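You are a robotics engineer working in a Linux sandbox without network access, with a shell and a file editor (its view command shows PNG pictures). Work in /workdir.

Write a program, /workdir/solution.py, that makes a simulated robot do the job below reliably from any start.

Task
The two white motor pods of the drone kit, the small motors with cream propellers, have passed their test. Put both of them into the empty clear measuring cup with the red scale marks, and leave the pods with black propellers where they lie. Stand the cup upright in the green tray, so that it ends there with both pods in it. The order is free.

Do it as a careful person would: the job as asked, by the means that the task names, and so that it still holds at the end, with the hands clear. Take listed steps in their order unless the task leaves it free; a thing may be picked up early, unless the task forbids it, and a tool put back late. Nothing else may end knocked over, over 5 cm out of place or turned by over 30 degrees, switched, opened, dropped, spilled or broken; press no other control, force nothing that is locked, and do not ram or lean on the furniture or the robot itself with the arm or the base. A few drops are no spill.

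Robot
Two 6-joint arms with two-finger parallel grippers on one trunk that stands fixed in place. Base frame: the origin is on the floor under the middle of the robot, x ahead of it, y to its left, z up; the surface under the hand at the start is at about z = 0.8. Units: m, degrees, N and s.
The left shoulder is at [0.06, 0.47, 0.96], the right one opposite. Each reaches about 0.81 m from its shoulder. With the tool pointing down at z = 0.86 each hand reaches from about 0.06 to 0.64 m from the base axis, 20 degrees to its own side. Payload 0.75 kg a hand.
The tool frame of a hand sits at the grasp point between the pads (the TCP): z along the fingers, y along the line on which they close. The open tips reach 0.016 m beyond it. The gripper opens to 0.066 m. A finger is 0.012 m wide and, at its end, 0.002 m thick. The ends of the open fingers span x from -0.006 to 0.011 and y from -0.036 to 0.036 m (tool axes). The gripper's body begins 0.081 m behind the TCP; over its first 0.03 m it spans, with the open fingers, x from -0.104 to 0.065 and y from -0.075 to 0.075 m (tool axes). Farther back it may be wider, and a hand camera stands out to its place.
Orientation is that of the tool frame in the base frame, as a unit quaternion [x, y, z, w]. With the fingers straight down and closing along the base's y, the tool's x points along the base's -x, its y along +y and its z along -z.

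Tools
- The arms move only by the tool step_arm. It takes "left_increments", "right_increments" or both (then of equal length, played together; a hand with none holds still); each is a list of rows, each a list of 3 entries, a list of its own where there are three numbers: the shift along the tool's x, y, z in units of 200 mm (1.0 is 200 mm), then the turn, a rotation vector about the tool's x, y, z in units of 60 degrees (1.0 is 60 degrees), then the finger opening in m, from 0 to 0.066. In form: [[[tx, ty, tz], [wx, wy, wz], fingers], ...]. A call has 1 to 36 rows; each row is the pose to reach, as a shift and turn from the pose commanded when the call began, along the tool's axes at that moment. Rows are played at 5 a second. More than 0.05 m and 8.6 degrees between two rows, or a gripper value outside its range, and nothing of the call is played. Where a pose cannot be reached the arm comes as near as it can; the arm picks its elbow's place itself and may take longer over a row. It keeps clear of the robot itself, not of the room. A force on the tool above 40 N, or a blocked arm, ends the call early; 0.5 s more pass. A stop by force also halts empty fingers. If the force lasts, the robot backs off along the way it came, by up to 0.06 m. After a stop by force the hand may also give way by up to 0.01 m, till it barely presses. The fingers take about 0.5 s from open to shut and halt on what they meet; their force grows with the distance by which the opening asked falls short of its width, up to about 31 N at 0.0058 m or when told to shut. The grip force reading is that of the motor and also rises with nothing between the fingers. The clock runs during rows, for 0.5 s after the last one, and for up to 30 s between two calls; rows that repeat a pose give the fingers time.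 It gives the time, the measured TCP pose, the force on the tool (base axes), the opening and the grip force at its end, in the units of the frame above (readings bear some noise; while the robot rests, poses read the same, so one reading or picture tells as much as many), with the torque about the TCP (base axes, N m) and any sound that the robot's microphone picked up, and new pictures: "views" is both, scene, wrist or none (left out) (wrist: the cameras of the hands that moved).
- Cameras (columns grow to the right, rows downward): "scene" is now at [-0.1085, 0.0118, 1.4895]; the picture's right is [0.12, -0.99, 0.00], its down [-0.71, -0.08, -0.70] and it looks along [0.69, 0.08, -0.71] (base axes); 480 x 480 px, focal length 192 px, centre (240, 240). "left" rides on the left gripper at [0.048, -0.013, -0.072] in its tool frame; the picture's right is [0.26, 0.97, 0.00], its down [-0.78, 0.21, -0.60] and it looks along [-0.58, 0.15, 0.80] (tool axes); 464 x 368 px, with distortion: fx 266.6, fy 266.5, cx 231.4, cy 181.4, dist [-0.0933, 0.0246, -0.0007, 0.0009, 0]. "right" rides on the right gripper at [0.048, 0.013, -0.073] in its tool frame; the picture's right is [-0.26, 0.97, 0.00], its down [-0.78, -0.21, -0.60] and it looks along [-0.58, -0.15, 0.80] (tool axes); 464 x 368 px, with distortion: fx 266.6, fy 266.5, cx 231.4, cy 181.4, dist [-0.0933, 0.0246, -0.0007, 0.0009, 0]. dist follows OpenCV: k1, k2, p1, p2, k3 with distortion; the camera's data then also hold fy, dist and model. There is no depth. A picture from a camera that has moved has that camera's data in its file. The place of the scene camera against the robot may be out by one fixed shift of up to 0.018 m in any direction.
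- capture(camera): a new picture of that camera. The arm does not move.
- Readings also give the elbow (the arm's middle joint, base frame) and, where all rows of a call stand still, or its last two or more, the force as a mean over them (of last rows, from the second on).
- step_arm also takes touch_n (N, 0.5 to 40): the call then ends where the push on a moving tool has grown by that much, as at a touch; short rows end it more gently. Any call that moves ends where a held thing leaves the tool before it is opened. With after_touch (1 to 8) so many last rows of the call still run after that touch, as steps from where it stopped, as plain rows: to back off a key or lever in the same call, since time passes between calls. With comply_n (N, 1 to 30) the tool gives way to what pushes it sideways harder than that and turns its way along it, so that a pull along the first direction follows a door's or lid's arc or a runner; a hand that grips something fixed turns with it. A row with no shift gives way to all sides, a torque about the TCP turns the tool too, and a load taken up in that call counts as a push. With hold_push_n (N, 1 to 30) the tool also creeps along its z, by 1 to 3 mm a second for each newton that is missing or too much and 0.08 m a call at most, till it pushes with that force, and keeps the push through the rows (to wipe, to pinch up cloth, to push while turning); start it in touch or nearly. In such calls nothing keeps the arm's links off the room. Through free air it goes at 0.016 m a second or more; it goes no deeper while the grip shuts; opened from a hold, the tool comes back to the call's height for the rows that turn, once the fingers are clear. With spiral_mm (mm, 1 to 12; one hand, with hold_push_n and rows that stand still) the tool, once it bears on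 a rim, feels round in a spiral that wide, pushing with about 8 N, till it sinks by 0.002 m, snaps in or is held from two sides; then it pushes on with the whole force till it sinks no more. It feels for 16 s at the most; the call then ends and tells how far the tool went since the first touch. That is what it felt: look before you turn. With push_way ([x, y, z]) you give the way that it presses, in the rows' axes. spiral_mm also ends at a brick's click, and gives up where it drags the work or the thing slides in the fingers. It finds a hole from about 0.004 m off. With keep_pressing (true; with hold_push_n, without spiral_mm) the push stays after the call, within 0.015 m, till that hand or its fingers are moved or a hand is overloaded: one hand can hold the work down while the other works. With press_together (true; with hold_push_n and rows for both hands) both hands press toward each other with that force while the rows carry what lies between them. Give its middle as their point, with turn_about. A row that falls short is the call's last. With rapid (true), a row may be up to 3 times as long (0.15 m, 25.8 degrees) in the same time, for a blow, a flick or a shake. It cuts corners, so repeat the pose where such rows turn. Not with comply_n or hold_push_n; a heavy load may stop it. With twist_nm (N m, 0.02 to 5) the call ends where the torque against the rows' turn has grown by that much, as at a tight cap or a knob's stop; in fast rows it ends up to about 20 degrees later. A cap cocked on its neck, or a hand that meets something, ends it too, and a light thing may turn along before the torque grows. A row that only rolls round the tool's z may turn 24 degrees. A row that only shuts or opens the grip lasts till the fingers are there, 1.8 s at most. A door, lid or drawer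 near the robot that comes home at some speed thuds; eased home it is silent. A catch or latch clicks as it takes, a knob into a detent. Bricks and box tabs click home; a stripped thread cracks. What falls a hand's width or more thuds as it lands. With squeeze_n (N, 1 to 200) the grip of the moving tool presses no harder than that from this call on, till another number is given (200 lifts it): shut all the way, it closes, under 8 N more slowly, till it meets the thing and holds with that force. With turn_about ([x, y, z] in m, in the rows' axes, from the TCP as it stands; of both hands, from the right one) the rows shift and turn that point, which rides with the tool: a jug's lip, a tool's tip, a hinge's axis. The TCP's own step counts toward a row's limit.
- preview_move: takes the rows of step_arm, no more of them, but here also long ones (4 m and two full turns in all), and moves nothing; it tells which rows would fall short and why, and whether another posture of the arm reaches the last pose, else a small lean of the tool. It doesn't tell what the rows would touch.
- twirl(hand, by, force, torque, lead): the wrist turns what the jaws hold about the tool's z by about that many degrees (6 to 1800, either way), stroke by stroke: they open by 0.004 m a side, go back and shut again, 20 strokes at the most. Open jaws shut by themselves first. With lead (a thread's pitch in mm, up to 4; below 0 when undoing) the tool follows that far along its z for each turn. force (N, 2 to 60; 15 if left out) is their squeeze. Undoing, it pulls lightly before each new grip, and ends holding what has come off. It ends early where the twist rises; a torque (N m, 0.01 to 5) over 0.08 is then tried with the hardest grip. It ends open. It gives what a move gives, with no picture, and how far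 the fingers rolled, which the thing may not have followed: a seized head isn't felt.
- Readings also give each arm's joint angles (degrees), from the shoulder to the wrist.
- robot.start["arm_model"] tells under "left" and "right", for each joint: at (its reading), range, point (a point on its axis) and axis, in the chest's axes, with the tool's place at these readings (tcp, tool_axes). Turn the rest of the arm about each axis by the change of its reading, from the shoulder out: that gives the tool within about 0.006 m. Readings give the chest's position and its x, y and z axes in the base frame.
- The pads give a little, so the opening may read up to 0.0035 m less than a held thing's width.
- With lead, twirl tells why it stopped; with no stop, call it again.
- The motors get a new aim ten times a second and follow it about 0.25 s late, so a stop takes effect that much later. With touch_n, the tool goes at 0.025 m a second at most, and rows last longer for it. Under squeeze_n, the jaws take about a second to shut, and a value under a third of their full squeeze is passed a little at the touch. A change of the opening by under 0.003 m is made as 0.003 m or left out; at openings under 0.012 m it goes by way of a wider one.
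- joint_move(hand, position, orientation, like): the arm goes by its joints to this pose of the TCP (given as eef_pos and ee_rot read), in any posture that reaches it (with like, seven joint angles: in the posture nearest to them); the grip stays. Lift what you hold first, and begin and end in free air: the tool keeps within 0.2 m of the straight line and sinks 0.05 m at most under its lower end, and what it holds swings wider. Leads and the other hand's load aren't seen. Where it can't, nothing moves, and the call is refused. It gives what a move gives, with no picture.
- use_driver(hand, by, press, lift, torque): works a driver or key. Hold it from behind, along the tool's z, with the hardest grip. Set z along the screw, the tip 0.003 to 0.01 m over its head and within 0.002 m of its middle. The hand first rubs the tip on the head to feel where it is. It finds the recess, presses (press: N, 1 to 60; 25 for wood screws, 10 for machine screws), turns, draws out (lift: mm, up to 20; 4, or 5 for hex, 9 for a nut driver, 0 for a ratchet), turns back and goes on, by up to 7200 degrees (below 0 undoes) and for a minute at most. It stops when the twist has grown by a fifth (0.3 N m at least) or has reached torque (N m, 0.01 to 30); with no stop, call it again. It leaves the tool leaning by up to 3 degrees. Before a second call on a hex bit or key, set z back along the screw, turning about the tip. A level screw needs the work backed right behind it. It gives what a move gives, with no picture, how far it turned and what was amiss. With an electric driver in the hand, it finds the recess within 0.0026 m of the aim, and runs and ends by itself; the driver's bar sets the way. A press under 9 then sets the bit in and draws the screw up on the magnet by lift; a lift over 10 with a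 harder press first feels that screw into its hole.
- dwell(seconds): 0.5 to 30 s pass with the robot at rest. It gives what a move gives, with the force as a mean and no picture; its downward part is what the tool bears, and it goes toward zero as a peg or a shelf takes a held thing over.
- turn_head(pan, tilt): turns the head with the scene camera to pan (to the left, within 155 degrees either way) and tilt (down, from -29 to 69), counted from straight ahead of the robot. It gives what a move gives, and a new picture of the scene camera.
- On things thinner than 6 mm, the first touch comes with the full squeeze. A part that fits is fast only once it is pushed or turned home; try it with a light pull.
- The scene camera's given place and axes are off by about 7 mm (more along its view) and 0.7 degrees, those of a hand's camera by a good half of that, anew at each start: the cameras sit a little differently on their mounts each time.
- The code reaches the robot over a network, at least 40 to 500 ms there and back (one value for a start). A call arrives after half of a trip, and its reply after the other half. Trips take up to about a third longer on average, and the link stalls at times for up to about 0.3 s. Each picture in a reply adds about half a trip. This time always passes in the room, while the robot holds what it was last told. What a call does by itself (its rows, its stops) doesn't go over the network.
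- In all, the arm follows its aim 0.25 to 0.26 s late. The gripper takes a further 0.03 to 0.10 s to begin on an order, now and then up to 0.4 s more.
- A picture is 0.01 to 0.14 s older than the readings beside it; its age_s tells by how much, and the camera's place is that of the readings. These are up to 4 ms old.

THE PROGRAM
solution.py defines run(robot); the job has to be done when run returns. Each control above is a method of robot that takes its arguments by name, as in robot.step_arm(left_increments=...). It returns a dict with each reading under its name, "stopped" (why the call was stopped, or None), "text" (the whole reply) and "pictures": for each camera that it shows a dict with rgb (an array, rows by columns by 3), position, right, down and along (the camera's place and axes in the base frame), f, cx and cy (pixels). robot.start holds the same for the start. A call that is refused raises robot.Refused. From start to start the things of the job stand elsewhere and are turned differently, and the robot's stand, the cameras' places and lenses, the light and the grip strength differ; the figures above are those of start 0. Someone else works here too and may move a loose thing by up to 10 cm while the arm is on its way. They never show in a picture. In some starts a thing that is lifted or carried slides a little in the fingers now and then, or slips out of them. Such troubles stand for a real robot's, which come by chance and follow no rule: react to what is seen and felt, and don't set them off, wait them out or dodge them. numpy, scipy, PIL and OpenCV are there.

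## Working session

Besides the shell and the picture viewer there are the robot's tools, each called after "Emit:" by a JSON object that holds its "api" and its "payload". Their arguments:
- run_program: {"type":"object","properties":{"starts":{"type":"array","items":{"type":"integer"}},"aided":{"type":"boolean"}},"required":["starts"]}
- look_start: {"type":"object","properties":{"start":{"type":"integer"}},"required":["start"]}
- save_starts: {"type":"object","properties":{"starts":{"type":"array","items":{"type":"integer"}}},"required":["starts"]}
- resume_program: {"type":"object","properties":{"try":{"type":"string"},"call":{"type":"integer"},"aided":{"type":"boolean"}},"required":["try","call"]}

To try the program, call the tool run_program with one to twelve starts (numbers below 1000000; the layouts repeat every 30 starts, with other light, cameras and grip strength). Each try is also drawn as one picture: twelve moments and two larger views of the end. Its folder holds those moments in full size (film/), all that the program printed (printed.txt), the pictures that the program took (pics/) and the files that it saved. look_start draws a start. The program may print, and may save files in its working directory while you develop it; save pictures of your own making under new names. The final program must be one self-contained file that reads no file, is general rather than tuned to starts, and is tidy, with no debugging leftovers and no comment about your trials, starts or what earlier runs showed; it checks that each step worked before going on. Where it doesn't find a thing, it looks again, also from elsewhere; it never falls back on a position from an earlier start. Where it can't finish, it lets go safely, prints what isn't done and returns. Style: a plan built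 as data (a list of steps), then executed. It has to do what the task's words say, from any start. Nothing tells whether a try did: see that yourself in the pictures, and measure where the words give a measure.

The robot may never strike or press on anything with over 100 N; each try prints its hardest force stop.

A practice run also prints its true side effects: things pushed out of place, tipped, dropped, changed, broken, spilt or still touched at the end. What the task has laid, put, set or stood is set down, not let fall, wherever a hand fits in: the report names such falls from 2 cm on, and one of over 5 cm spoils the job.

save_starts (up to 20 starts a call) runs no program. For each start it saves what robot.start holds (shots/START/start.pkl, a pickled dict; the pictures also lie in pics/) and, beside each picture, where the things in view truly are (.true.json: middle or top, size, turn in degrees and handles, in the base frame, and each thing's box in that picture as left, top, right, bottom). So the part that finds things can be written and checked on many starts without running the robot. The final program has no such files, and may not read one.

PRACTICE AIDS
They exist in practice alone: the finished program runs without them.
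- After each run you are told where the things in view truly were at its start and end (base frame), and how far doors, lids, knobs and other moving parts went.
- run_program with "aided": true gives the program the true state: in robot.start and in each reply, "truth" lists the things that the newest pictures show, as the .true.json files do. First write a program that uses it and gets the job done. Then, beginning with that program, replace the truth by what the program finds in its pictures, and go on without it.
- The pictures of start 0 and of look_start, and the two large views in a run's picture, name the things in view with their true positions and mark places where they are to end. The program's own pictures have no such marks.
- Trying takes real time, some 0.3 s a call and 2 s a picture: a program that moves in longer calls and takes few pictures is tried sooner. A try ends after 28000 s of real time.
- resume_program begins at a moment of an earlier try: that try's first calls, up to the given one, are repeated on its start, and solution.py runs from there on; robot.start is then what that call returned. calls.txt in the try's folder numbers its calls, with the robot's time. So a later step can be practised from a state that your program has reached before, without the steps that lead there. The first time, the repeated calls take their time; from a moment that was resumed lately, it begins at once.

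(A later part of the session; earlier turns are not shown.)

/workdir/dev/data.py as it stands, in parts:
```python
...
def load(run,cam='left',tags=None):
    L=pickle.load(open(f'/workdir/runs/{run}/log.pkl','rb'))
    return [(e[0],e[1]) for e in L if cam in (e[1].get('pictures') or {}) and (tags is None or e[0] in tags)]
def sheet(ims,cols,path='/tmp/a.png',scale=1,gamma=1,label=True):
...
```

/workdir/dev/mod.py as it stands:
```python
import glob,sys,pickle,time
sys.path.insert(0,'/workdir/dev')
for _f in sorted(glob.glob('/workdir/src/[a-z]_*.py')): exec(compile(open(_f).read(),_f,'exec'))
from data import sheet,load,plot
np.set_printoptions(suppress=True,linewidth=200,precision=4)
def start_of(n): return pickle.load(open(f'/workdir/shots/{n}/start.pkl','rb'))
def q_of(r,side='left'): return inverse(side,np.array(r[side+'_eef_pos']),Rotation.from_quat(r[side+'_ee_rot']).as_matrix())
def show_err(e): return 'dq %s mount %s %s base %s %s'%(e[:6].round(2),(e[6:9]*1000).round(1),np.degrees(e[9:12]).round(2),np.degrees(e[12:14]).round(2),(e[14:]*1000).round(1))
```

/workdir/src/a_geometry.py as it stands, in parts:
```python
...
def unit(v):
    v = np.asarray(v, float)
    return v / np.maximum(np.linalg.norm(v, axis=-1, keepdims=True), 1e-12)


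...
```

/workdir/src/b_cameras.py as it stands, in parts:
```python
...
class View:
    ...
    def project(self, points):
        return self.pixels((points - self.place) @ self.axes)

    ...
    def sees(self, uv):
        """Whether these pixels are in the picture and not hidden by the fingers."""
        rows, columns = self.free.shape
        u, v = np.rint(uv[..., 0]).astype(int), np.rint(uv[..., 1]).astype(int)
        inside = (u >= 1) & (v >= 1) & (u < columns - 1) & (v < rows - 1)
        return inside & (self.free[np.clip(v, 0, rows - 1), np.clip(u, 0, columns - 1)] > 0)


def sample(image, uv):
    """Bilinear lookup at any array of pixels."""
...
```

```bash
cd /workdir; cat dev/sim.py dev/sim2.py dev/sim3.py dev/sim4.py dev/podgeo.py dev/podfit.py dev/podfit2.py dev/data.py dev/tr.py dev/t1.py
```

```text
import mujoco
from podgeo import *
def xml(mu=0.6,rg=1.3,wall=0.5,propl=30.0,n=20):
    f=lambda v:' '.join('%.5f'%x for x in np.ravel(v))
    cap=lambda a,b,r,m:f'<geom type="capsule" fromto="{f(np.r_[a,b]/1000)}" size="{r/1000}" mass="{m}"/>'
    a=np.radians(np.linspace(-55,55,9)); arc=np.c_[34*np.cos(a),34*np.sin(a),2.6+0*a]
    t=np.linspace(0,1,5)[:,None]
    st=(1-t)**3*np.array([1,4.2,-19.6])+3*t*(1-t)**2*np.array([8.3,8.9,-17.2])+3*t*t*(1-t)*np.array([26.8,14.5,-18.2])+t**3*np.array([30,15.4,2.3])
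    g=''.join(cap(p,q,rg,5e-5) for c in (arc,st,st*[1,-1,1]) for p,q in zip(c,c[1:]))
    g+=cap([0,0,-17],[0,0,-26],5.5,0.0022)+cap([0,0,-26],[0,0,-38],4.1,0.0007)+cap([0,0,-7],[0,0,-14],3.5,0.0012)
    pod=lambda k:f'<body name="p{k}" pos="{.2+.1*k} 0 .05"><freejoint/>{g}<body pos="0 0 -.0015"><joint type="hinge" axis="0 0 1" damping="2e-7" frictionloss="2e-6" armature="1e-8"/><geom type="box" size="{propl/1000} .003 .001" mass="0.0003"/><geom type="sphere" size=".0023" mass="5e-5"/></body></body>'
    w=''
    for i in range(n):
        A=360*i/n; r=(22.8+2.6-wall+1.0)/1000; R=turn(2,A)@turn(1,3.72); q=Rotation.from_matrix(R).as_quat()
        w+=f'<geom type="box" pos="{f(turn(2,A)@[r,0,.04])}" quat="{f(q[[3,0,1,2]])}" size=".001 {0.029*np.tan(np.pi/n):.5f} .04" mass="0.0008"/>'
    return f'''<mujoco><option timestep="0.001" cone="elliptic" impratio="3" integrator="implicitfast"/><default><geom friction="{mu} 0.005 0.0001" solref="0.004 1" solimp="0.95 0.99 0.001"/></default>
<worldbody><geom type="plane" size="1 1 .1"/><body name="cup" pos="0 0 0.0001"><freejoint/><geom type="cylinder" size=".0236 .0012" pos="0 0 .0012" mass="0.004"/>{w}</body>{pod(0)}{pod(1)}</worldbody></mujoco>'''
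class Sim:
    def __init__(s,**kw): s.m=mujoco.MjModel.from_xml_string(xml(**kw)); s.d=mujoco.MjData(s.m)
    def reset(s): mujoco.mj_resetData(s.m,s.d)
    def put(s,k,p,R,a):
        o=7+8*k; s.d.qpos[o:o+3]=p; s.d.qpos[o+3:o+7]=Rotation.from_matrix(R).as_quat()[[3,0,1,2]]; s.d.qpos[o+7]=a; s.d.qvel[6+7*k:13+7*k]=0
    def get(s,k):
        o=7+8*k; return s.d.qpos[o:o+3].copy(),Rotation.from_quat(s.d.qpos[o+3:o+7][[1,2,3,0]]).as_matrix(),s.d.qpos[o+7]
    def touching(s,k):
        mujoco.mj_kinematics(s.m,s.d); mujoco.mj_collision(s.m,s.d); b=s.m.geom_bodyid[s.d.contact.geom]
        return np.isin(b,(2+2*k,3+2*k)).any()
    def lower(s,k,p,R,a):
        """from high up, come straight down till the first touch"""
        for z in np.arange(0.15,0.0,-0.001):
            s.put(k,[p[0],p[1],z],R,a)
            if s.touching(k): return z+0.001
    def run(s,t=0.6): mujoco.mj_step(s.m,s.d,int(t/0.001))
    def centre(s,k):
        p,R,_=s.get(k); return (p+R@[.014,0,-.0185]-s.d.qpos[:3])*1000
def down_axes(pol,az):
    d=np.array([np.sin(np.radians(pol))*np.cos(np.radians(az)),np.sin(np.radians(pol))*np.sin(np.radians(az)),-np.cos(np.radians(pol))])
    return spin(unit(np.cross(d,-UP)+1e-12)*np.radians(pol))
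def centred(R,lift=0):
    B=pod_balls()/1000; P=B[:,:3]@R.T
    return -minimize(lambda c:(np.linalg.norm(P[:,:2]-c,axis=1)+B[:,3]-0.065*P[:,2]).max(),[0,0],method='Nelder-Mead',options=dict(xatol=1e-5,fatol=1e-6,initial_simplex=[[0,0],[.01,0],[0,.01]])).x
if __name__=='__main__':
    S=Sim(); rng=np.random.default_rng(0); t=time.time()
    print('lean from clip-down (rows), azimuth of low side from guard (cols): median/max centre height after release with hub at 92')
    for pol in (0,15,25,35,45,55):
        out=[]
        for az in (0,20,40,60,90,135,180):
            R0=down_axes(pol,az); c=centred(R0); H=[]
            for n in range(10):
                S.reset(); R=spin(rng.normal(0,.04,3))@R0; p=c+rng.normal(0,.001,2); a=rng.uniform(0,np.pi)
                z=max(S.lower(0,p,R,a)+0.001,0.092); S.put(0,[*p,z],R,a); S.run(0.5); H.append(S.centre(0)[2])
            out.append('%2d/%2d/%2d'%(min(H),np.median(H),max(H)))
        print(pol,' '.join(out),round(time.time()-t))
from sim import *
S=Sim(); rng=np.random.default_rng(0); t=time.time()
def first(pol=15,az=120,top=0.088):
    R0=down_axes(pol,az); c=centred(R0)
    S.reset(); R=spin(rng.normal(0,.04,3))@R0; p=c+rng.normal(0,.001,2); a=rng.uniform(0,np.pi)
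    z=max(S.lower(0,p,R,a)+0.001,top); S.put(0,[*p,z],R,a); S.run(0.6); return S.d.qpos.copy()
for n in range(12):
    first(); p,R,a=S.get(0); print(((p-S.d.qpos[:3])*1000).round(0),'lean',round(np.degrees(np.arccos(R[2,2]))),'low az',round(np.degrees(np.arctan2(-R[2,1],-R[2,0]))),'prop',round(np.degrees(a)%180),S.centre(0).round(0))
print('second pod: rows yaw relative to first, cols hub offset along its guard direction; median/90% of higher centre, fallen')
for pol,az in ((0,0),(20,120),(35,120)):
  print(pol,az)
  for yaw in range(0,360,30):
    out=[]
    for off in (-14,-8,0,8):
        H=[]
        for n in range(10):
            first(); _,R1,_=S.get(0); y=np.degrees(np.arctan2(R1[1,0],R1[0,0]))+yaw
            R=spin(rng.normal(0,.04,3))@turn(2,y)@down_axes(pol,az); p=(turn(2,y)@[off/1000,0,0])[:2]+rng.normal(0,.001,2)+S.d.qpos[:2]+R[:2,2]*.02; a=rng.uniform(0,np.pi)
            z=S.lower(1,p,R,a)+0.002; S.put(1,[*p,z],R,a); S.run(0.6); c=[S.centre(k) for k in (0,1)]
            H.append(999 if max(np.hypot(*x[:2]) for x in c)>30 else max(x[2] for x in c))
        out.append('%3d/%3d/%3d'%(min(H),np.median(H),np.sort(H)[-2]))
    print('  ',yaw,'  '.join(out),round(time.time()-t))
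from sim import *
S=Sim(mu=0.3); rng=np.random.default_rng(int(sys.argv[1])); t=time.time(); out=[]
def shake(n,amp):
    for i in range(n):
        S.m.opt.gravity[:]=[0,0,-9.81]+rng.normal(0,amp,3); S.run(0.03)
    S.m.opt.gravity[:]=[0,0,-9.81]; S.run(0.2)
S.m.body_mass[1]=2; S.m.body_inertia[1]=0.01; S.m.geom_size[S.m.body_geomadr[1],0]=0.0236
while time.time()-t<240:
    S.reset(); ok=True
    for k in (0,1):
        R=Rotation.random(random_state=rng).as_matrix() if (k==0 or rng.random()<.3) else turn(2,rng.uniform(0,360))@down_axes(rng.uniform(0,30),rng.uniform(0,360))
        p=centred(R)+rng.normal(0,.002 if k==0 else .005,2)+S.d.qpos[:2]; a=rng.uniform(0,np.pi)
        z=S.lower(k,p,R,a)+0.001; S.put(k,[*p,z],R,a); S.run(0.3); shake(10,1.2)
        c=S.centre(k)
        if np.hypot(*c[:2])>26 or c[2]>(70 if k==0 else 80): ok=False; break
        if k==0: one=S.d.qpos.copy()
    if ok and np.hypot(*S.centre(0)[:2])<26: out.append((S.centre(0)[2],S.centre(1)[2],S.d.qpos.copy(),one))
pickle.dump(out,open(f'/tmp/pack{sys.argv[1]}.pkl','wb'))
from sim import *
S=Sim(); O=sum([pickle.load(open(f'/tmp/pack{k}.pkl','rb')) for k in (1,2)],[]); print(len(O))
O.sort(key=lambda o:max(o[:2]))
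def desc(k):
    p,R,a=S.get(k); return 'hub %s lean %3d lowaz %4d prop %3d'%(((p-S.d.qpos[:3])*1000).round(0),np.degrees(np.arccos(R[2,2])),np.degrees(np.arctan2(-R[2,1],-R[2,0])),np.degrees(a)%180)
for o in O[:28]:
    S.d.qpos[:]=o[2]; y=[np.degrees(np.arctan2(S.get(k)[1][1,0],S.get(k)[1][0,0])) for k in (0,1)]
    print('%3d %3d'%o[:2],desc(0),'|',desc(1),'yaw %3d'%((y[1]-y[0])%360))
print(np.histogram([max(o[:2]) for o in O],np.arange(56,84,2)))
print('second not clip-down'); n=0
for o in O:
    S.d.qpos[:]=o[2]; y=[np.degrees(np.arctan2(S.get(k)[1][1,0],S.get(k)[1][0,0])) for k in (0,1)]
    if S.get(1)[1][2,2]<0.5 and n<14: n+=1; print('%3d %3d'%o[:2],desc(0),'|',desc(1),'yaw %3d'%((y[1]-y[0])%360))
print('single states'); C={}
for o in O:
    S.d.qpos[:]=o[3]; p,R,a=S.get(0); k=(int(round(np.degrees(np.arccos(R[2,2]))/15)*15),int(round(abs(np.degrees(np.arctan2(-R[2,1],-R[2,0])))/30)*30))
    C.setdefault(k,[]).append((S.centre(0)[2],max(o[:2])))
for k in sorted(C):
    if len(C[k])>8: print(k,len(C[k]),np.percentile(np.array(C[k]),[10,50,90],axis=0).T.round(0).tolist())
from mod import *
def pod_balls():
    a=np.radians(np.linspace(-55.5,55.5,23)); arc=np.concatenate([np.c_[34*np.cos(a),34*np.sin(a),z+0*a,0.75+0*a] for z in (1.6,3.5)])
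    t=np.linspace(0,1,12)[:,None]
    st=(1-t)**3*np.array([1,4.2,-19.6])+3*t*(1-t)**2*np.array([8.3,8.9,-17.2])+3*t*t*(1-t)*np.array([26.8,14.5,-18.2])+t**3*np.array([30,15.4,2.3])
    st=np.c_[st,np.ones(12)]
    z=np.array([-39,-36,-32,-28,-24,-20,-16,-11,-7,-1.5]); body=np.c_[0*z,0*z,z,[3.6,4,4.5,5.2,5.8,5.6,5.4,3.6,3.6,2.4]]
    return np.r_[arc,st,st*[1,-1,1,1],body]
def prop_balls(a):
    r=np.array([-28.5,-22,-15,-8,8,15,22,28.5]); return np.c_[r*np.cos(a),r*np.sin(a),-1.5+0*r,[2,2,2,1.5,1.5,2,2,2]]
def depth(B,down):
    # lowest height of the hub in the cup, for this direction in the pod frame pointing down
    e1=unit(np.cross(down,[.3,.5,.81])); e2=np.cross(down,e1); xy=np.c_[B[:,:3]@e1,B[:,:3]@e2]; h=-B[:,:3]@down
    f=lambda c: ((np.linalg.norm(xy-c,axis=1)+B[:,3]-22.8)/0.065-h).max()
    r=minimize(f,(xy.max(0)+xy.min(0))/2,method='Nelder-Mead',options=dict(xatol=.05,fatol=.2))
    return max(r.fun,(2+B[:,3]-h).max()),h
if __name__=='__main__':
    B=pod_balls(); mid=np.array([12,0,-19.])
    print('rows: polar angle of down from +z; columns: azimuth. height of lowest point / no prop')
    az=np.arange(0,181,15); print('    ',az)
    for pol in range(0,91,6):
      for sg in (1,-1):
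        out=[]
        for a in az:
            d=sg*np.array([np.sin(np.radians(pol))*np.cos(np.radians(a)),np.sin(np.radians(pol))*np.sin(np.radians(a)),np.cos(np.radians(pol))])
            z0,h=depth(B,d)
            z1=min(depth(np.r_[B,prop_balls(np.radians(a+k))],d)[0] for k in (-30,-15,0,15,30))
            out.append('%3d/%3d'%(z1+h.min(),z0+h.min()))
        print('%4d'%(pol if sg>0 else 180-pol),' '.join(out))
from mod import *
E=pickle.load(open('/tmp/eye7.pkl','rb')); V=[v for k,v in enumerate(E.views[:28]) if k not in (0,24,13,27,9)]
def darkmap(v):
    g=v.rgb.astype(np.float32); L=np.log(g[...,2]*0.6+g[...,1]*0.4+8)
    bg=cv2.morphologyEx(cv2.GaussianBlur(L,(0,0),1),cv2.MORPH_CLOSE,np.ones((15,15)))
    return np.clip(bg-L,0,0.8)
DM=[darkmap(v) for v in V]
g=[np.arange(0.545,0.685,0.0007),np.arange(0.08,0.21,0.0007),np.arange(0.8,0.852,0.0007)]
P=np.stack(np.meshgrid(*g,indexing='ij'),-1).astype(np.float32)
S=np.zeros(P.shape[:3]); N=S.copy()
for v,d in zip(V,DM):
    uv=v.project(P); ok=v.sees(uv); S+=ok*np.minimum(sample(d,uv),0.55); N+=ok
S/=np.maximum(N,8)
pickle.dump((g,S),open('/tmp/vox.pkl','wb'))
f=lambda a: cv2.resize(np.clip((a-0.2)/0.35*255,0,255).astype(np.uint8),None,fx=4,fy=4)
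top=f(S.max(2))[::-1,::-1]; side=f(S.max(0).T)[::-1,::-1]; side2=f(S.max(1))[::-1]
im=np.zeros((top.shape[0]+side.shape[0],top.shape[1]+side2.shape[1]),np.uint8); im[:top.shape[0],:top.shape[1]]=top; im[top.shape[0]:,:top.shape[1]]=side; im[:top.shape[0],top.shape[1]:]=side2
cv2.imwrite('/tmp/a.png',im)
from mod import *
E=pickle.load(open('/tmp/eye7.pkl','rb')); V=[v for k,v in enumerate(E.views[:28]) if k not in (0,24,13,27,9)]
g,S=pickle.load(open('/tmp/vox.pkl','rb')); o=np.array([a[0] for a in g])
def guard(s):
    Ra,za,al,be,x0,y0,z0,x1,y1,z1,x2,y2,z2,z3=s
    a=np.radians(np.linspace(-al,al,41)); arc=np.c_[Ra*np.cos(a),Ra*np.sin(a),za+0*a]
    t=np.linspace(0,1,16)[:,None]; e=np.array([Ra*np.cos(np.radians(be)),Ra*np.sin(np.radians(be)),z3])
    st=(1-t)**3*np.array([x0,y0,z0])+3*t*(1-t)**2*np.array([x1,y1,z1])+3*t*t*(1-t)*np.array([x2,y2,z2])+t**3*e
    return np.r_[arc,st,st*[1,-1,1]]/1000
def frame(z,x):
    z=unit(z); x=unit(x-z*(z@x)); return np.stack([x,np.cross(z,x),z],1)
init=[([0.586,0.123,0.821],frame([0.77,0.47,0.43],np.array([0.44,-0.88,0.2]))),([0.643,0.186,0.805],frame([0,1,0],np.array([.6,0,.8]))),
      ([0.601,0.184,0.806],frame([0.95,0.32,-0.02],np.array([.22,-.65,.75]))),([0.649,0.106,0.805],frame([0,-1,0],np.array([-.6,0,.8])))]
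s0=np.array([34.5,3,58,30, 0,5.5,-19, 15,10,-19, 28,16,-14, 2.])
def poses(x): return [(np.array(p)+x[6*k:6*k+3]/1000,spin(x[6*k+3:6*k+6]/35)@R) for k,(p,R) in enumerate(init)]
x=np.zeros(24); s=s0.copy()
for sig in (4,2.5,1.3,0.7):
    Sg=ndimage.gaussian_filter(np.clip(S-0.3,0,1)**2,sig)
    def sc(P): return ndimage.map_coordinates(Sg,((P-o)/0.0007).T,order=1)
    for k in range(4):
        def f(y):
            xx=x.copy(); xx[6*k:6*k+6]=y; p,R=poses(xx)[k]; return -sc(guard(s)@R.T+p).mean()*100
        x[6*k:6*k+6]=minimize(f,x[6*k:6*k+6],method='Powell',bounds=[(-6,6)]*6).x if sig==4 else minimize(f,x[6*k:6*k+6],method='BFGS',options=dict(eps=0.05)).x
    if sig<4:
        W=np.array([.02,5,50,.02,50,.05,.05,.02,.02,.02,.02,.02,.02,5])*0.01
        f=lambda y: -sum(sc(guard(y[24:])@R.T+p).mean() for p,R in poses(y[:24]))*100+((y[24:]-s0)**2*W).sum()
        r=minimize(f,np.r_[x,s],method='BFGS',options=dict(eps=0.05)); x,s=r.x[:24],r.x[24:]
    print(sig,s.round(1))
PO=poses(x); pickle.dump((PO,s),open('podposes7.pkl','wb'))
for p,R in PO: print(p,R[:,2],R[:,0])
# views in the pod frame
rows=[]
for k in (0,1,2):
    p,R=PO[k]; a=[np.arange(-32,40,.5),np.arange(-36,36,.5),np.arange(-48,10,.5)]
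    L=np.stack(np.meshgrid(*a,indexing='ij'),-1)/1000; P=(L@R.T+p).astype(np.float32)
    D=ndimage.map_coordinates(S,((P-o)/0.0007).transpose(3,0,1,2),order=1)
    st=[]
    for v in V:
        uv=v.project(P); c=v.rgb.astype(np.float32); w=np.clip((c[...,1]+0.5*(c[...,1]-c[...,2])-60)/40,0,1)
        st.append(np.where(v.sees(uv),sample(w,uv),0.7))
    Wm=np.mean(st,0)*(P[...,2]>0.801)
    col=np.stack([np.clip((Wm-0.6)/0.35,0,1),np.clip((D-0.33)/0.2,0,1),0*D],-1)*255
    ims=[col.max(1).transpose(1,0,2)[::-1],col.max(0).transpose(1,0,2)[::-1],col.max(2)[::-1]]
    ims=[cv2.resize(i.astype(np.uint8),None,fx=4,fy=4) for i in ims]; G=guard(s)*1000
    for im,(u,w_) in zip(ims,[(G[:,0]+32,10-G[:,2]),(G[:,1]+36,10-G[:,2]),(G[:,1]+36,40-G[:,0])]):
        for uu,ww in zip(u,w_): cv2.circle(im,(int(uu*8+2),int(ww*8-2)),1,(255,255,255),-1)
        im[78::80,::6]=(0,120,255)
    ims[0][::6,18::80]=(0,120,255); ims[1][::6,50::80]=(0,120,255); ims[2][::6,50::80]=(0,120,255)
    rows.append(np.hstack([i[:464] for i in ims]))
cv2.imwrite('/tmp/a.png',np.vstack(rows)[:,:,::-1])
import pickle,numpy as np,cv2
from kin import *
def load(run,cam='left',tags=None):
    L=pickle.load(open(f'/workdir/runs/{run}/log.pkl','rb'))
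    return [(e[0],e[1]) for e in L if cam in (e[1].get('pictures') or {}) and (tags is None or e[0] in tags)]
def sheet(ims,cols,path='/tmp/a.png',scale=1,gamma=1,label=True):
    out=[]
    for i,im in enumerate(ims):
        if gamma!=1: im=(255*(im/255.)**gamma).astype(np.uint8)
        im=np.ascontiguousarray(cv2.resize(im,None,fx=scale,fy=scale,interpolation=cv2.INTER_CUBIC if scale>1 else cv2.INTER_AREA))
        if label: cv2.putText(im,str(i) if label is True else str(label[i]),(3,16),0,0.55,(255,255,0),1)
        out.append(im)
    while len(out)%cols: out.append(np.zeros_like(out[0]))
    cv2.imwrite(path,np.vstack([np.hstack(out[i:i+cols]) for i in range(0,len(out),cols)])[:,:,::-1])
def plot(curves,x,ylim,size=(300,260),title=''):
    im=np.full((size[1],size[0],3),255,np.uint8); rng=np.random.default_rng(1)
    X=lambda v:(np.asarray(v,float)-x[0])/(x[-1]-x[0])*(size[0]-1); Y=lambda v:(ylim[1]-np.asarray(v,float))/(ylim[1]-ylim[0])*(size[1]-1)
    cv2.line(im,(int(X(0)),0),(int(X(0)),size[1]),(170,)*3); cv2.line(im,(0,int(Y(0))),(size[0],int(Y(0))),(170,)*3)
    for c in curves: cv2.polylines(im,[np.c_[X(x),Y(c)].astype(np.int32)],False,[int(t) for t in rng.integers(0,220,3)],1,cv2.LINE_AA)
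    cv2.putText(im,title,(4,14),0,.45,(0,0,0),1); cv2.rectangle(im,(0,0),(size[0]-1,size[1]-1),(0,0,0)); return im
from podgeo import *
def pod_from_truth(pod,prop):
    z=unit(prop['axis']); a=np.radians(pod['yaw']); h=np.array([np.cos(a),np.sin(a),0])
    x=unit(h-UP*(h@z)/z[2]) if abs(z[2])>0.25 else None
    d=np.array(pod['centre'])-prop['centre']; x2=unit(d-z*(d@z))
    return np.array(prop['centre']),z,x,x2,d@z,np.linalg.norm(d-z*(d@z))
if __name__=='__main__':
  L=pickle.load(open(f'../runs/010_start7/log.pkl','rb'))
  for i in (23,42,46,51,55,59,61):
    T=L[i][1]['truth']; pod=[t for t in T if 'white' in t['name'] and t['size'][1]>0.055][0]; cup=[t for t in T if t['name']=='measuring cup'][0]
    prop=min([t for t in T if t['name']=='propeller'],key=lambda t:np.linalg.norm(np.array(t['centre'])-pod['centre']))
    p,z,x,x2,dz,dr=pod_from_truth(pod,prop); print(i+1,p,z,x,x2,round(dz,4),round(dr,4),prop['now'],cup['tilt'])
    R=np.stack([x,np.cross(z,x),z],1); B=pod_balls(); c=np.array(cup['centre'])-[0,0,.04]
    def clear(B):
        P=B[:,:3]@R.T+(p-c)*1000; return 22.8+.065*P[:,2]-np.hypot(P[:,0],P[:,1])-B[:,3],P[:,2]
    if i>50:
        cl,h=clear(B); print('  arc',cl[:23:2].round(1),h[:23:11].round(0),'\n  arc',cl[23:46:2].round(1),'\n  body',cl[-10:].round(1),h[-10:].round(0))
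        for a0 in (60,75,90,105,120):
            cl,h=clear(prop_balls(np.radians(a0+prop['now']))); print('  prop',a0,cl[[0,-1]].round(1),h[[0,-1]].round(0))
from mod import *
for n in (7,4):
    D=load(f'007_start{n}',tags=['pods','cup']); E=Eye('left',start_of(n)); t=time.time()
    for k,(tag,r) in enumerate(D):
        E.add(r['pictures']['left'],0.066)
        if k in (3,8): E.calibrate()
    for k in range(3): E.calibrate()
    print('time',time.time()-t,len(E.pairs))
    print(n,round(E.scatter,3),show_err(E.errors)); c=np.array([v.correction for v in E.keys]); print(c[:,:3].std(0)*1000,np.degrees(c[:,3:].std(0)))
    if n==4: print((c[:,:3]*1000).round(1).T)
    pickle.dump(E,open(f'/tmp/eye{n}.pkl','wb'))
```

```bash
cd /workdir; tail -8 runs/012_start7/calls.txt; cat runs/012_start7/out.txt | tail -30; cat dev/e6.py; cat shots/7/pics/000_scene.true.json | head -c 5000
```

```text
39 77.1 s capture
40 82.5 s step_arm
41 82.8 s capture
42 87.5 s step_arm
43 87.8 s capture
44 93.1 s step_arm
45 94.1 s step_arm
46 94.4 s capture
340 [ 58.  48.  71. -41. 119.  47.]
insert [0.3534 0.2901 0.8968] [-0.1083 -0.9317 -0.3468] [ -1.1146  19.7987 128.4015  73.2219  78.3215 117.073 ]
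    {'name': 'white clockwise motor pod', 'centre': [0.346, 0.261, 0.915], 'size': [0.041, 0.048, 0.046], 'yaw': -173.0, 'tilt': 21, 'foot_top_z': [0.882, 0.948]}
    {'name': 'measuring cup', 'centre': [0.352, 0.25, 0.84], 'size': [0.06, 0.058, 0.08], 'yaw': 4.0, 'tilt': 0, 'foot_top_z': [0.8, 0.88]}
    {'name': 'white clockwise motor pod', 'centre': [0.578, 0.102, 0.816], 'size': [0.041, 0.059, 0.046], 'yaw': -63.0, 'tilt': 64, 'foot_top_z': [0.776, 0.856]}
    {'name': 'propeller', 'centre': [0.359, 0.247, 0.933], 'axis': [-0.2, -0.3, 0.93], 'now': -0.3}
    {'name': 'propeller', 'centre': [0.586, 0.123, 0.821], 'axis': [0.77, 0.47, 0.43], 'now': 0.0}
6 low [0.3525 0.2896 0.9213] ('err', array([-1. , -0.5, -0.5]), 0.3) w 0.0025 29.0 F [2.1, 1.0, 5.2] q [ -1.  15. 128.  72.  80. 121.]
7 low [0.3524 0.2897 0.9059] ('err', array([-1. , -0.3,  1.1]), 0.3) w 0.0025 29.2 F [0.8, 0.4, 5.7] q [ -1.  18. 128.  73.  79. 119.]
8 low [0.3536 0.2895 0.897 ] ('err', array([ 0.1, -0.5,  0.2]), 0.5) w 0.0022 29.5 F [-0.9, -0.3, 6.3] q [ -1.  20. 129.  74.  78. 117.]
    {'name': 'white clockwise motor pod', 'centre': [0.347, 0.257, 0.868], 'size': [0.041, 0.048, 0.046], 'yaw': -173.0, 'tilt': 16, 'foot_top_z': [0.838, 0.898]}
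    {'name': 'measuring cup', 'centre': [0.352, 0.249, 0.841], 'size': [0.06, 0.058, 0.08], 'yaw': 4.0, 'tilt': 1, 'foot_top_z': [0.8, 0.882]}
    {'name': 'white clockwise motor pod', 'centre': [0.578, 0.102, 0.816], 'size': [0.041, 0.059, 0.046], 'yaw': -63.0, 'tilt': 64, 'foot_top_z': [0.776, 0.856]}
    {'name': 'propeller', 'centre': [0.359, 0.245, 0.888], 'axis': [-0.24, -0.14, 0.96], 'now': -0.3}
    {'name': 'propeller', 'centre': [0.586, 0.123, 0.821], 'axis': [0.77, 0.47, 0.43], 'now': 0.0}
    {'name': 'white clockwise motor pod', 'centre': [0.346, 0.255, 0.864], 'size': [0.041, 0.048, 0.046], 'yaw': -174.0, 'tilt': 10, 'foot_top_z': [0.837, 0.891]}
    {'name': 'measuring cup', 'centre': [0.352, 0.25, 0.84], 'size': [0.06, 0.058, 0.08], 'yaw': 4.0, 'tilt': 0, 'foot_top_z': [0.8, 0.88]}
    {'name': 'white clockwise motor pod', 'centre': [0.578, 0.102, 0.816], 'size': [0.041, 0.059, 0.046], 'yaw': -63.0, 'tilt': 64, 'foot_top_z': [0.776, 0.856]}
    {'name': 'propeller', 'centre': [0.362, 0.243, 0.88], 'axis': [0.01, -0.18, 0.98], 'now': -0.3}
    {'name': 'propeller', 'centre': [0.586, 0.123, 0.821], 'axis': [0.77, 0.47, 0.43], 'now': 0.0}
    {'name': 'white clockwise motor pod', 'centre': [0.347, 0.253, 0.862], 'size': [0.041, 0.048, 0.046], 'yaw': -174.0, 'tilt': 4, 'foot_top_z': [0.837, 0.887]}
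    {'name': 'measuring cup', 'centre': [0.352, 0.25, 0.84], 'size': [0.06, 0.058, 0.08], 'yaw': 4.0, 'tilt': 0, 'foot_top_z': [0.8, 0.88]}
    {'name': 'white clockwise motor pod', 'centre': [0.578, 0.102, 0.816], 'size': [0.041, 0.059, 0.046], 'yaw': -63.0, 'tilt': 64, 'foot_top_z': [0.776, 0.856]}
    {'name': 'propeller', 'centre': [0.362, 0.243, 0.88], 'axis': [-0.05, -0.05, 1.0], 'now': -0.6}
    {'name': 'propeller', 'centre': [0.586, 0.123, 0.821], 'axis': [0.77, 0.47, 0.43], 'now': 0.0}
    {'name': 'white clockwise motor pod', 'centre': [0.347, 0.253, 0.862], 'size': [0.041, 0.048, 0.046], 'yaw': -174.0, 'tilt': 4, 'foot_top_z': [0.837, 0.887]}
    {'name': 'measuring cup', 'centre': [0.352, 0.25, 0.84], 'size': [0.06, 0.058, 0.08], 'yaw': 4.0, 'tilt': 0, 'foot_top_z': [0.8, 0.88]}
    {'name': 'white clockwise motor pod', 'centre': [0.578, 0.102, 0.816], 'size': [0.041, 0.059, 0.046], 'yaw': -63.0, 'tilt': 64, 'foot_top_z': [0.776, 0.856]}
    {'name': 'propeller', 'centre': [0.362, 0.243, 0.88], 'axis': [-0.05, -0.05, 1.0], 'now': -0.6}
resume here 24 [29.449869530882104, -7.369630550154227, 122.6940677739281, 4.853142809851001, 39.79311958359776, -156.28556136997338]
def run(robot):
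    spy,L,R=setup(robot)
    try:
        goto(L,*camera_at(L,[0.353,0.25,0.84],-37,0,0.19)); goto(L,[0.353,0.25,0.92],tool_axes(-37,0)); spy.dwell(seconds=2)
        goto(L,[0.28,0.30,1.0],tool_axes(-37,0)); V=[L.look(False)]; cup,s=locate_cup(V,[0.35,0.25],0.12); PRINT(cup,s)
        goto(L,*camera_at(L,cup+[0,0,.04],-70,0,0.2,0)); V.append(L.look(False)); cup,s=locate_cup(V,cup,0.02); PRINT(cup,s)
        held=pinch(L,PODS[1],102); PRINT('resume here',spy.n,L.aim.tolist())
        yaws=np.arange(0,360,10.); room=[joint_room(L.eye.joints_for(*hang(L,held,cup,y,22,80,[-10.5,-2.5,82]))) for y in yaws]; PRINT(np.round(room))
        b=bearing('left',cup); az=[abs((np.degrees(np.arctan2(*hang(L,held,cup,y,22,80,[0,0,0])[1][1::-1,2]))-b+180)%360-180) for y in yaws]
        yaw=yaws[np.argmin(az)]; PRINT('yaw',yaw)
        insert(L,held,cup,yaw,22,80,[-10.5,-2.5,82]); inspect(L,cup); PRINT('resume here',spy.n,L.aim.tolist())
    finally: save()
{"time_s": 0.0, "things": [{"name": "white clockwise motor pod", "centre": [0.654, 0.169, 0.82], "size": [0.041, 0.048, 0.046], "yaw": 2.0, "tilt": 95, "foot_top_z": [0.79, 0.85]}, {"name": "measuring cup", "centre": [0.353, 0.25, 0.84], "size": [0.06, 0.058, 0.08], "yaw": 4.0, "tilt": 0, "foot_top_z": [0.8, 0.88], "box": [172, 214, 190, 236]}, {"name": "white clockwise motor pod", "centre": [0.578, 0.102, 0.816], "size": [0.041, 0.059, 0.046], "yaw": -63.0, "tilt": 64, "foot_top_z": [0.776, 0.856]}, {"name": "green pass tray", "top": [0.356, -0.114, 0.803], "size": [0.11, 0.075], "yaw": 18.0}, {"name": "pass tray", "centre": [0.356, -0.114, 0.811], "size": [0.12, 0.085, 0.022], "yaw": 18.0, "tilt": 0, "foot_top_z": [0.8, 0.822], "box": [257, 221, 285, 250]}, {"name": "arm card", "centre": [0.497, 0.234, 0.804], "size": [0.088, 0.002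, 0.03], "yaw": 177.0, "tilt": 90, "foot_top_z": [0.803, 0.805], "box": [189, 199, 199, 214]}, {"name": "guide cover", "centre": [0.56, 0.24, 0.803], "handles": [[0.563, 0.185, 0.803]], "moves": "turns", "axis": [-1.0, -0.06, 0.0], "pivot": [0.557, 0.296, 0.803], "now": -0.0, "shut_open": [0.0, 178.0], "box": [181, 186, 208, 209]}, {"name": "build guide", "centre": [0.56, 0.24, 0.802], "size": [0.112, 0.15, 0.003], "yaw": -86.0, "tilt": 0, "foot_top_z": [0.8, 0.803]}, {"name": "micro plug", "centre": [0.478, 0.106, 0.802], "size": [0.015, 0.007, 0.003], "yaw": -93.0, "tilt": 0, "foot_top_z": [0.8, 0.804]}, {"name": "parts list", "centre": [0.565, 0.239, 0.8], "corners": [[0.644, 0.19, 0.8], [0.636, 0.298, 0.8], [0.487, 0.287, 0.8], [0.494, 0.18, 0.8]], "top_z": 0.8, "own_corners": [[0.487, 0.287, 0.8], [0.494, 0.18, 0.8], [0.644, 0.19, 0.8], [0.636, 0.298, 0.8]], "lies_open": 1.0}, {"name": "zip bag", "centre": [0.508, 0.118, 0.803], "corners": [[0.556, 0.144, 0.805], [0.462, 0.15, 0.804], [0.458, 0.092, 0.805], [0.552, 0.086, 0.802]], "top_z": 0.807, "own_corners": [[0.462, 0.15, 0.804], [0.458, 0.092, 0.805], [0.552, 0.086, 0.802], [0.556, 0.144, 0.805]], "lies_open": 1.0, "box": [211, 199, 226, 215]}, {"name": "charging lead", "centre": [0.507, 0.12, 0.801], "corners": [[0.536, 0.122, 0.802], [0.504, 0.142, 0.802], [0.478, 0.113, 0.801], [0.514, 0.095, 0.802]], "top_z": 0.802}, {"name": "arm card", "centre": [0.591, 0.231, 0.806], "size": [0.088, 0.002, 0.03], "yaw": 180.0, "tilt": 90, "foot_top_z": [0.805, 0.807], "box": [193, 186, 203, 199]}, {"name": "arm card", "centre": [0.597, 0.242, 0.804], "size": [0.088, 0.002, 0.03], "yaw": -180.0, "tilt": 90, "foot_top_z": [0.803, 0.805], "box": [192, 185, 201, 198]}, {"name": "black anticlockwise motor pod", "centre": [0.589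, 0.166, 0.821], "size": [0.043, 0.042, 0.046], "yaw": 87.0, "tilt": 91, "foot_top_z": [0.797, 0.844]}, {"name": "propeller", "centre": [0.586, 0.123, 0.821], "moves": "turns", "axis": [0.77, 0.47, 0.43], "pivot": [0.586, 0.123, 0.821], "now": 0.0, "shut_open": [0.0, 360.0]}]}
```

View /workdir/start0/pics/000_scene.png

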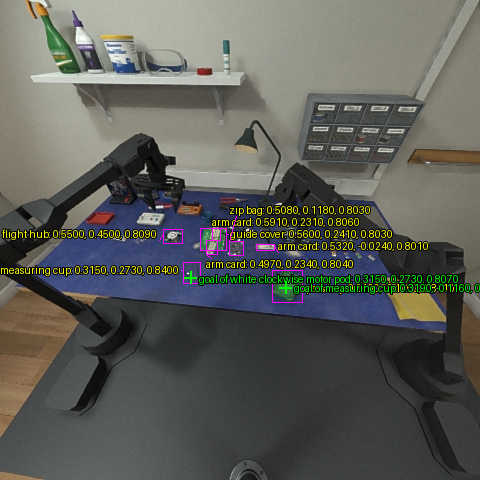

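```bash
cd /workdir/dev; cat e4.py; python - <<'E'
from mod import *
D=load('007_start7',tags=['pods'])
sheet([D[k][1]['pictures']['left']['rgb'] for k in (0,2,5,8,11,15,18,21,25)],3,gamma=0.8)
E
```

```text
def run(robot):
    L=Arm(robot,'left'); Rr=Arm(robot,'right')
    L.jm(L.q); Rr.jm(Rr.q)
    L.move([0.33,0.17,1.05],tool_rot(-50,0),g=0.03)
    Rr.move([0.29,-0.05,1.075],tool_rot(62,50),tag='fing')
    for roll in (-160,-115,-70,-45,-22,0,22,45,68,90,112,135,158):
        L.move([0.335,0.09,1.0],tool_rot(-50,0,roll),g=0.03,hold=2,tag='fingL',views='wrist')
        r=robot.capture(camera='right'); LOG.append(('fingR',dict(r),None,None))
    L.move([0.335,0.09,1.0],tool_rot(-50,0,0))
    Rr.move([0.25,-0.2,1.075],tool_rot(50,20))
    L.move([0.3,0.12,0.93],tool_rot(-55,-10,0))
    for g in (0.0,0.012,0.022,0.033,0.044,0.055,0.066):
        L.go(L.q,g=g,hold=4,views='wrist',tag='open')
    save()
```

View /tmp/a.png

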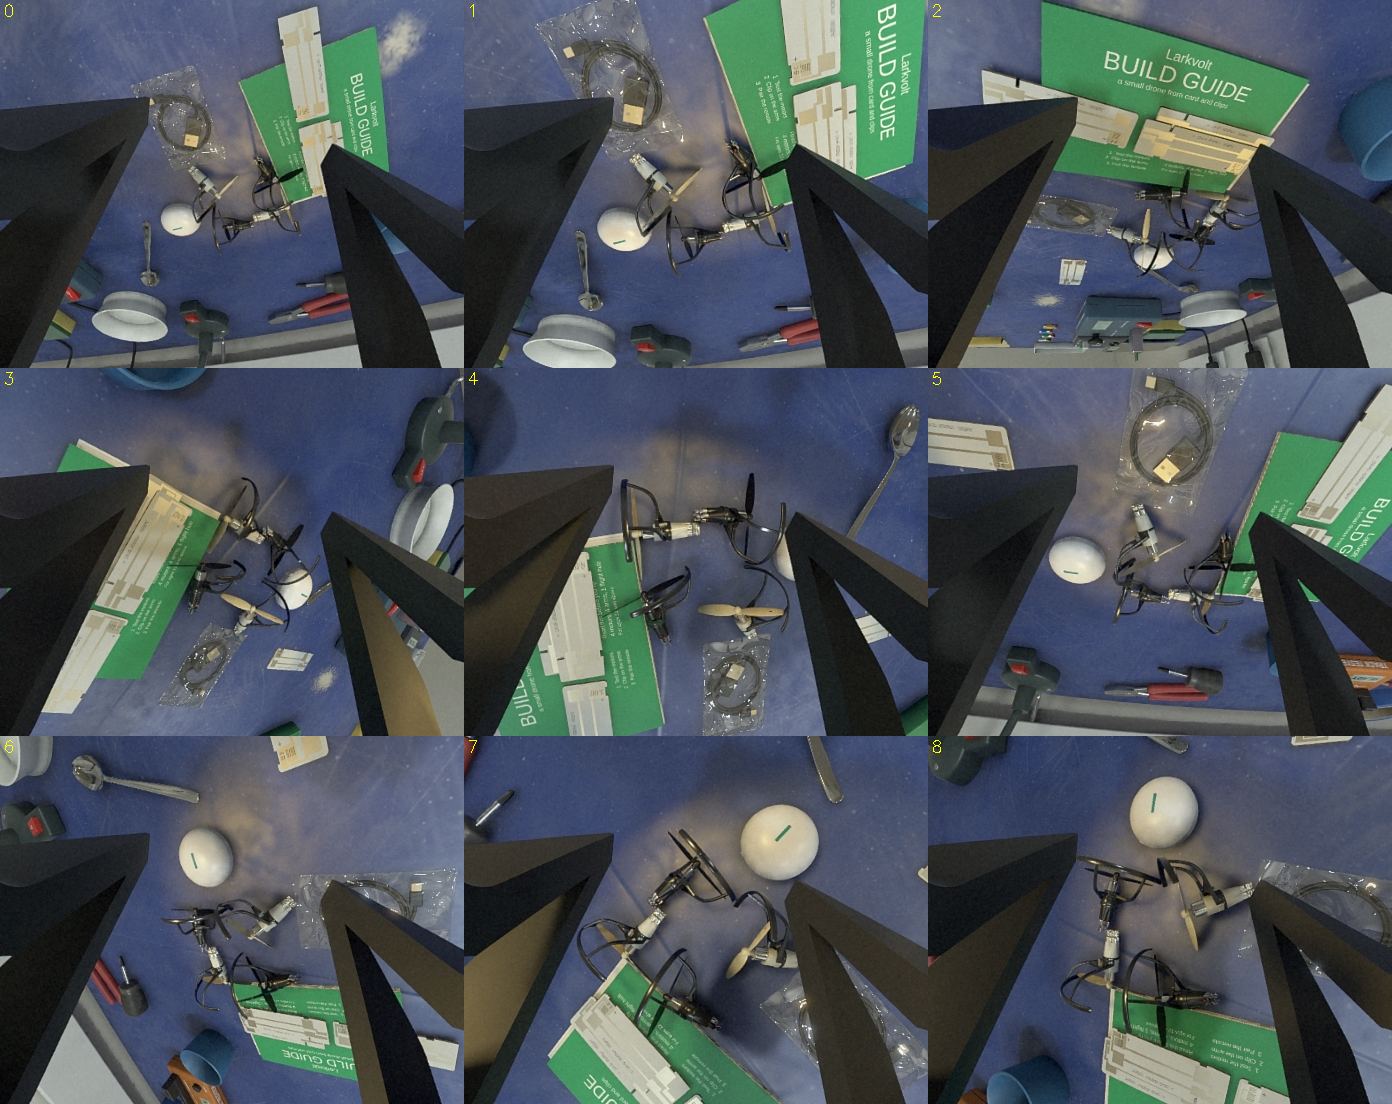

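```bash
cd /workdir/dev; ls /tmp/*.pkl; python - <<'E'
from podgeo import *
E=pickle.load(open('/tmp/eye7.pkl','rb')); V=[v for k,v in enumerate(E.views[:28]) if k not in (0,24,13,27,9)]
PO,s=pickle.load(open('podposes7.pkl','rb'))
ims=[]
for k in range(4):
    p,R=PO[k]; row=[]
    for z in (-4,-2.5,-1,0.5,2.5):
        g=np.arange(-38,38,.25); x,y=np.meshgrid(-g,-g,indexing='ij'); P=np.stack([x,y,z+0*x],-1)/1000@R.T+p
        st=[]
        for v in V:
            w=abs(unit(p-v.place)@R[:,2])
            if w<0.25: continue
            uv=v.project(P); c=sample(v.rgb,uv).astype(np.float32); c[~v.sees(uv)]=np.nan; st.append(c)
        row.append(np.nan_to_num(np.nanmedian(st,0)).astype(np.uint8))
    ims+=row
sheet(ims,5,gamma=0.8,scale=0.9)
E
```

```text
/tmp/007_start4_tracks.pkl
/tmp/007_start7_tracks.pkl
/tmp/eye4.pkl
/tmp/eye7.pkl
/tmp/pack1.pkl
/tmp/pack2.pkl
/tmp/vox.pkl
```

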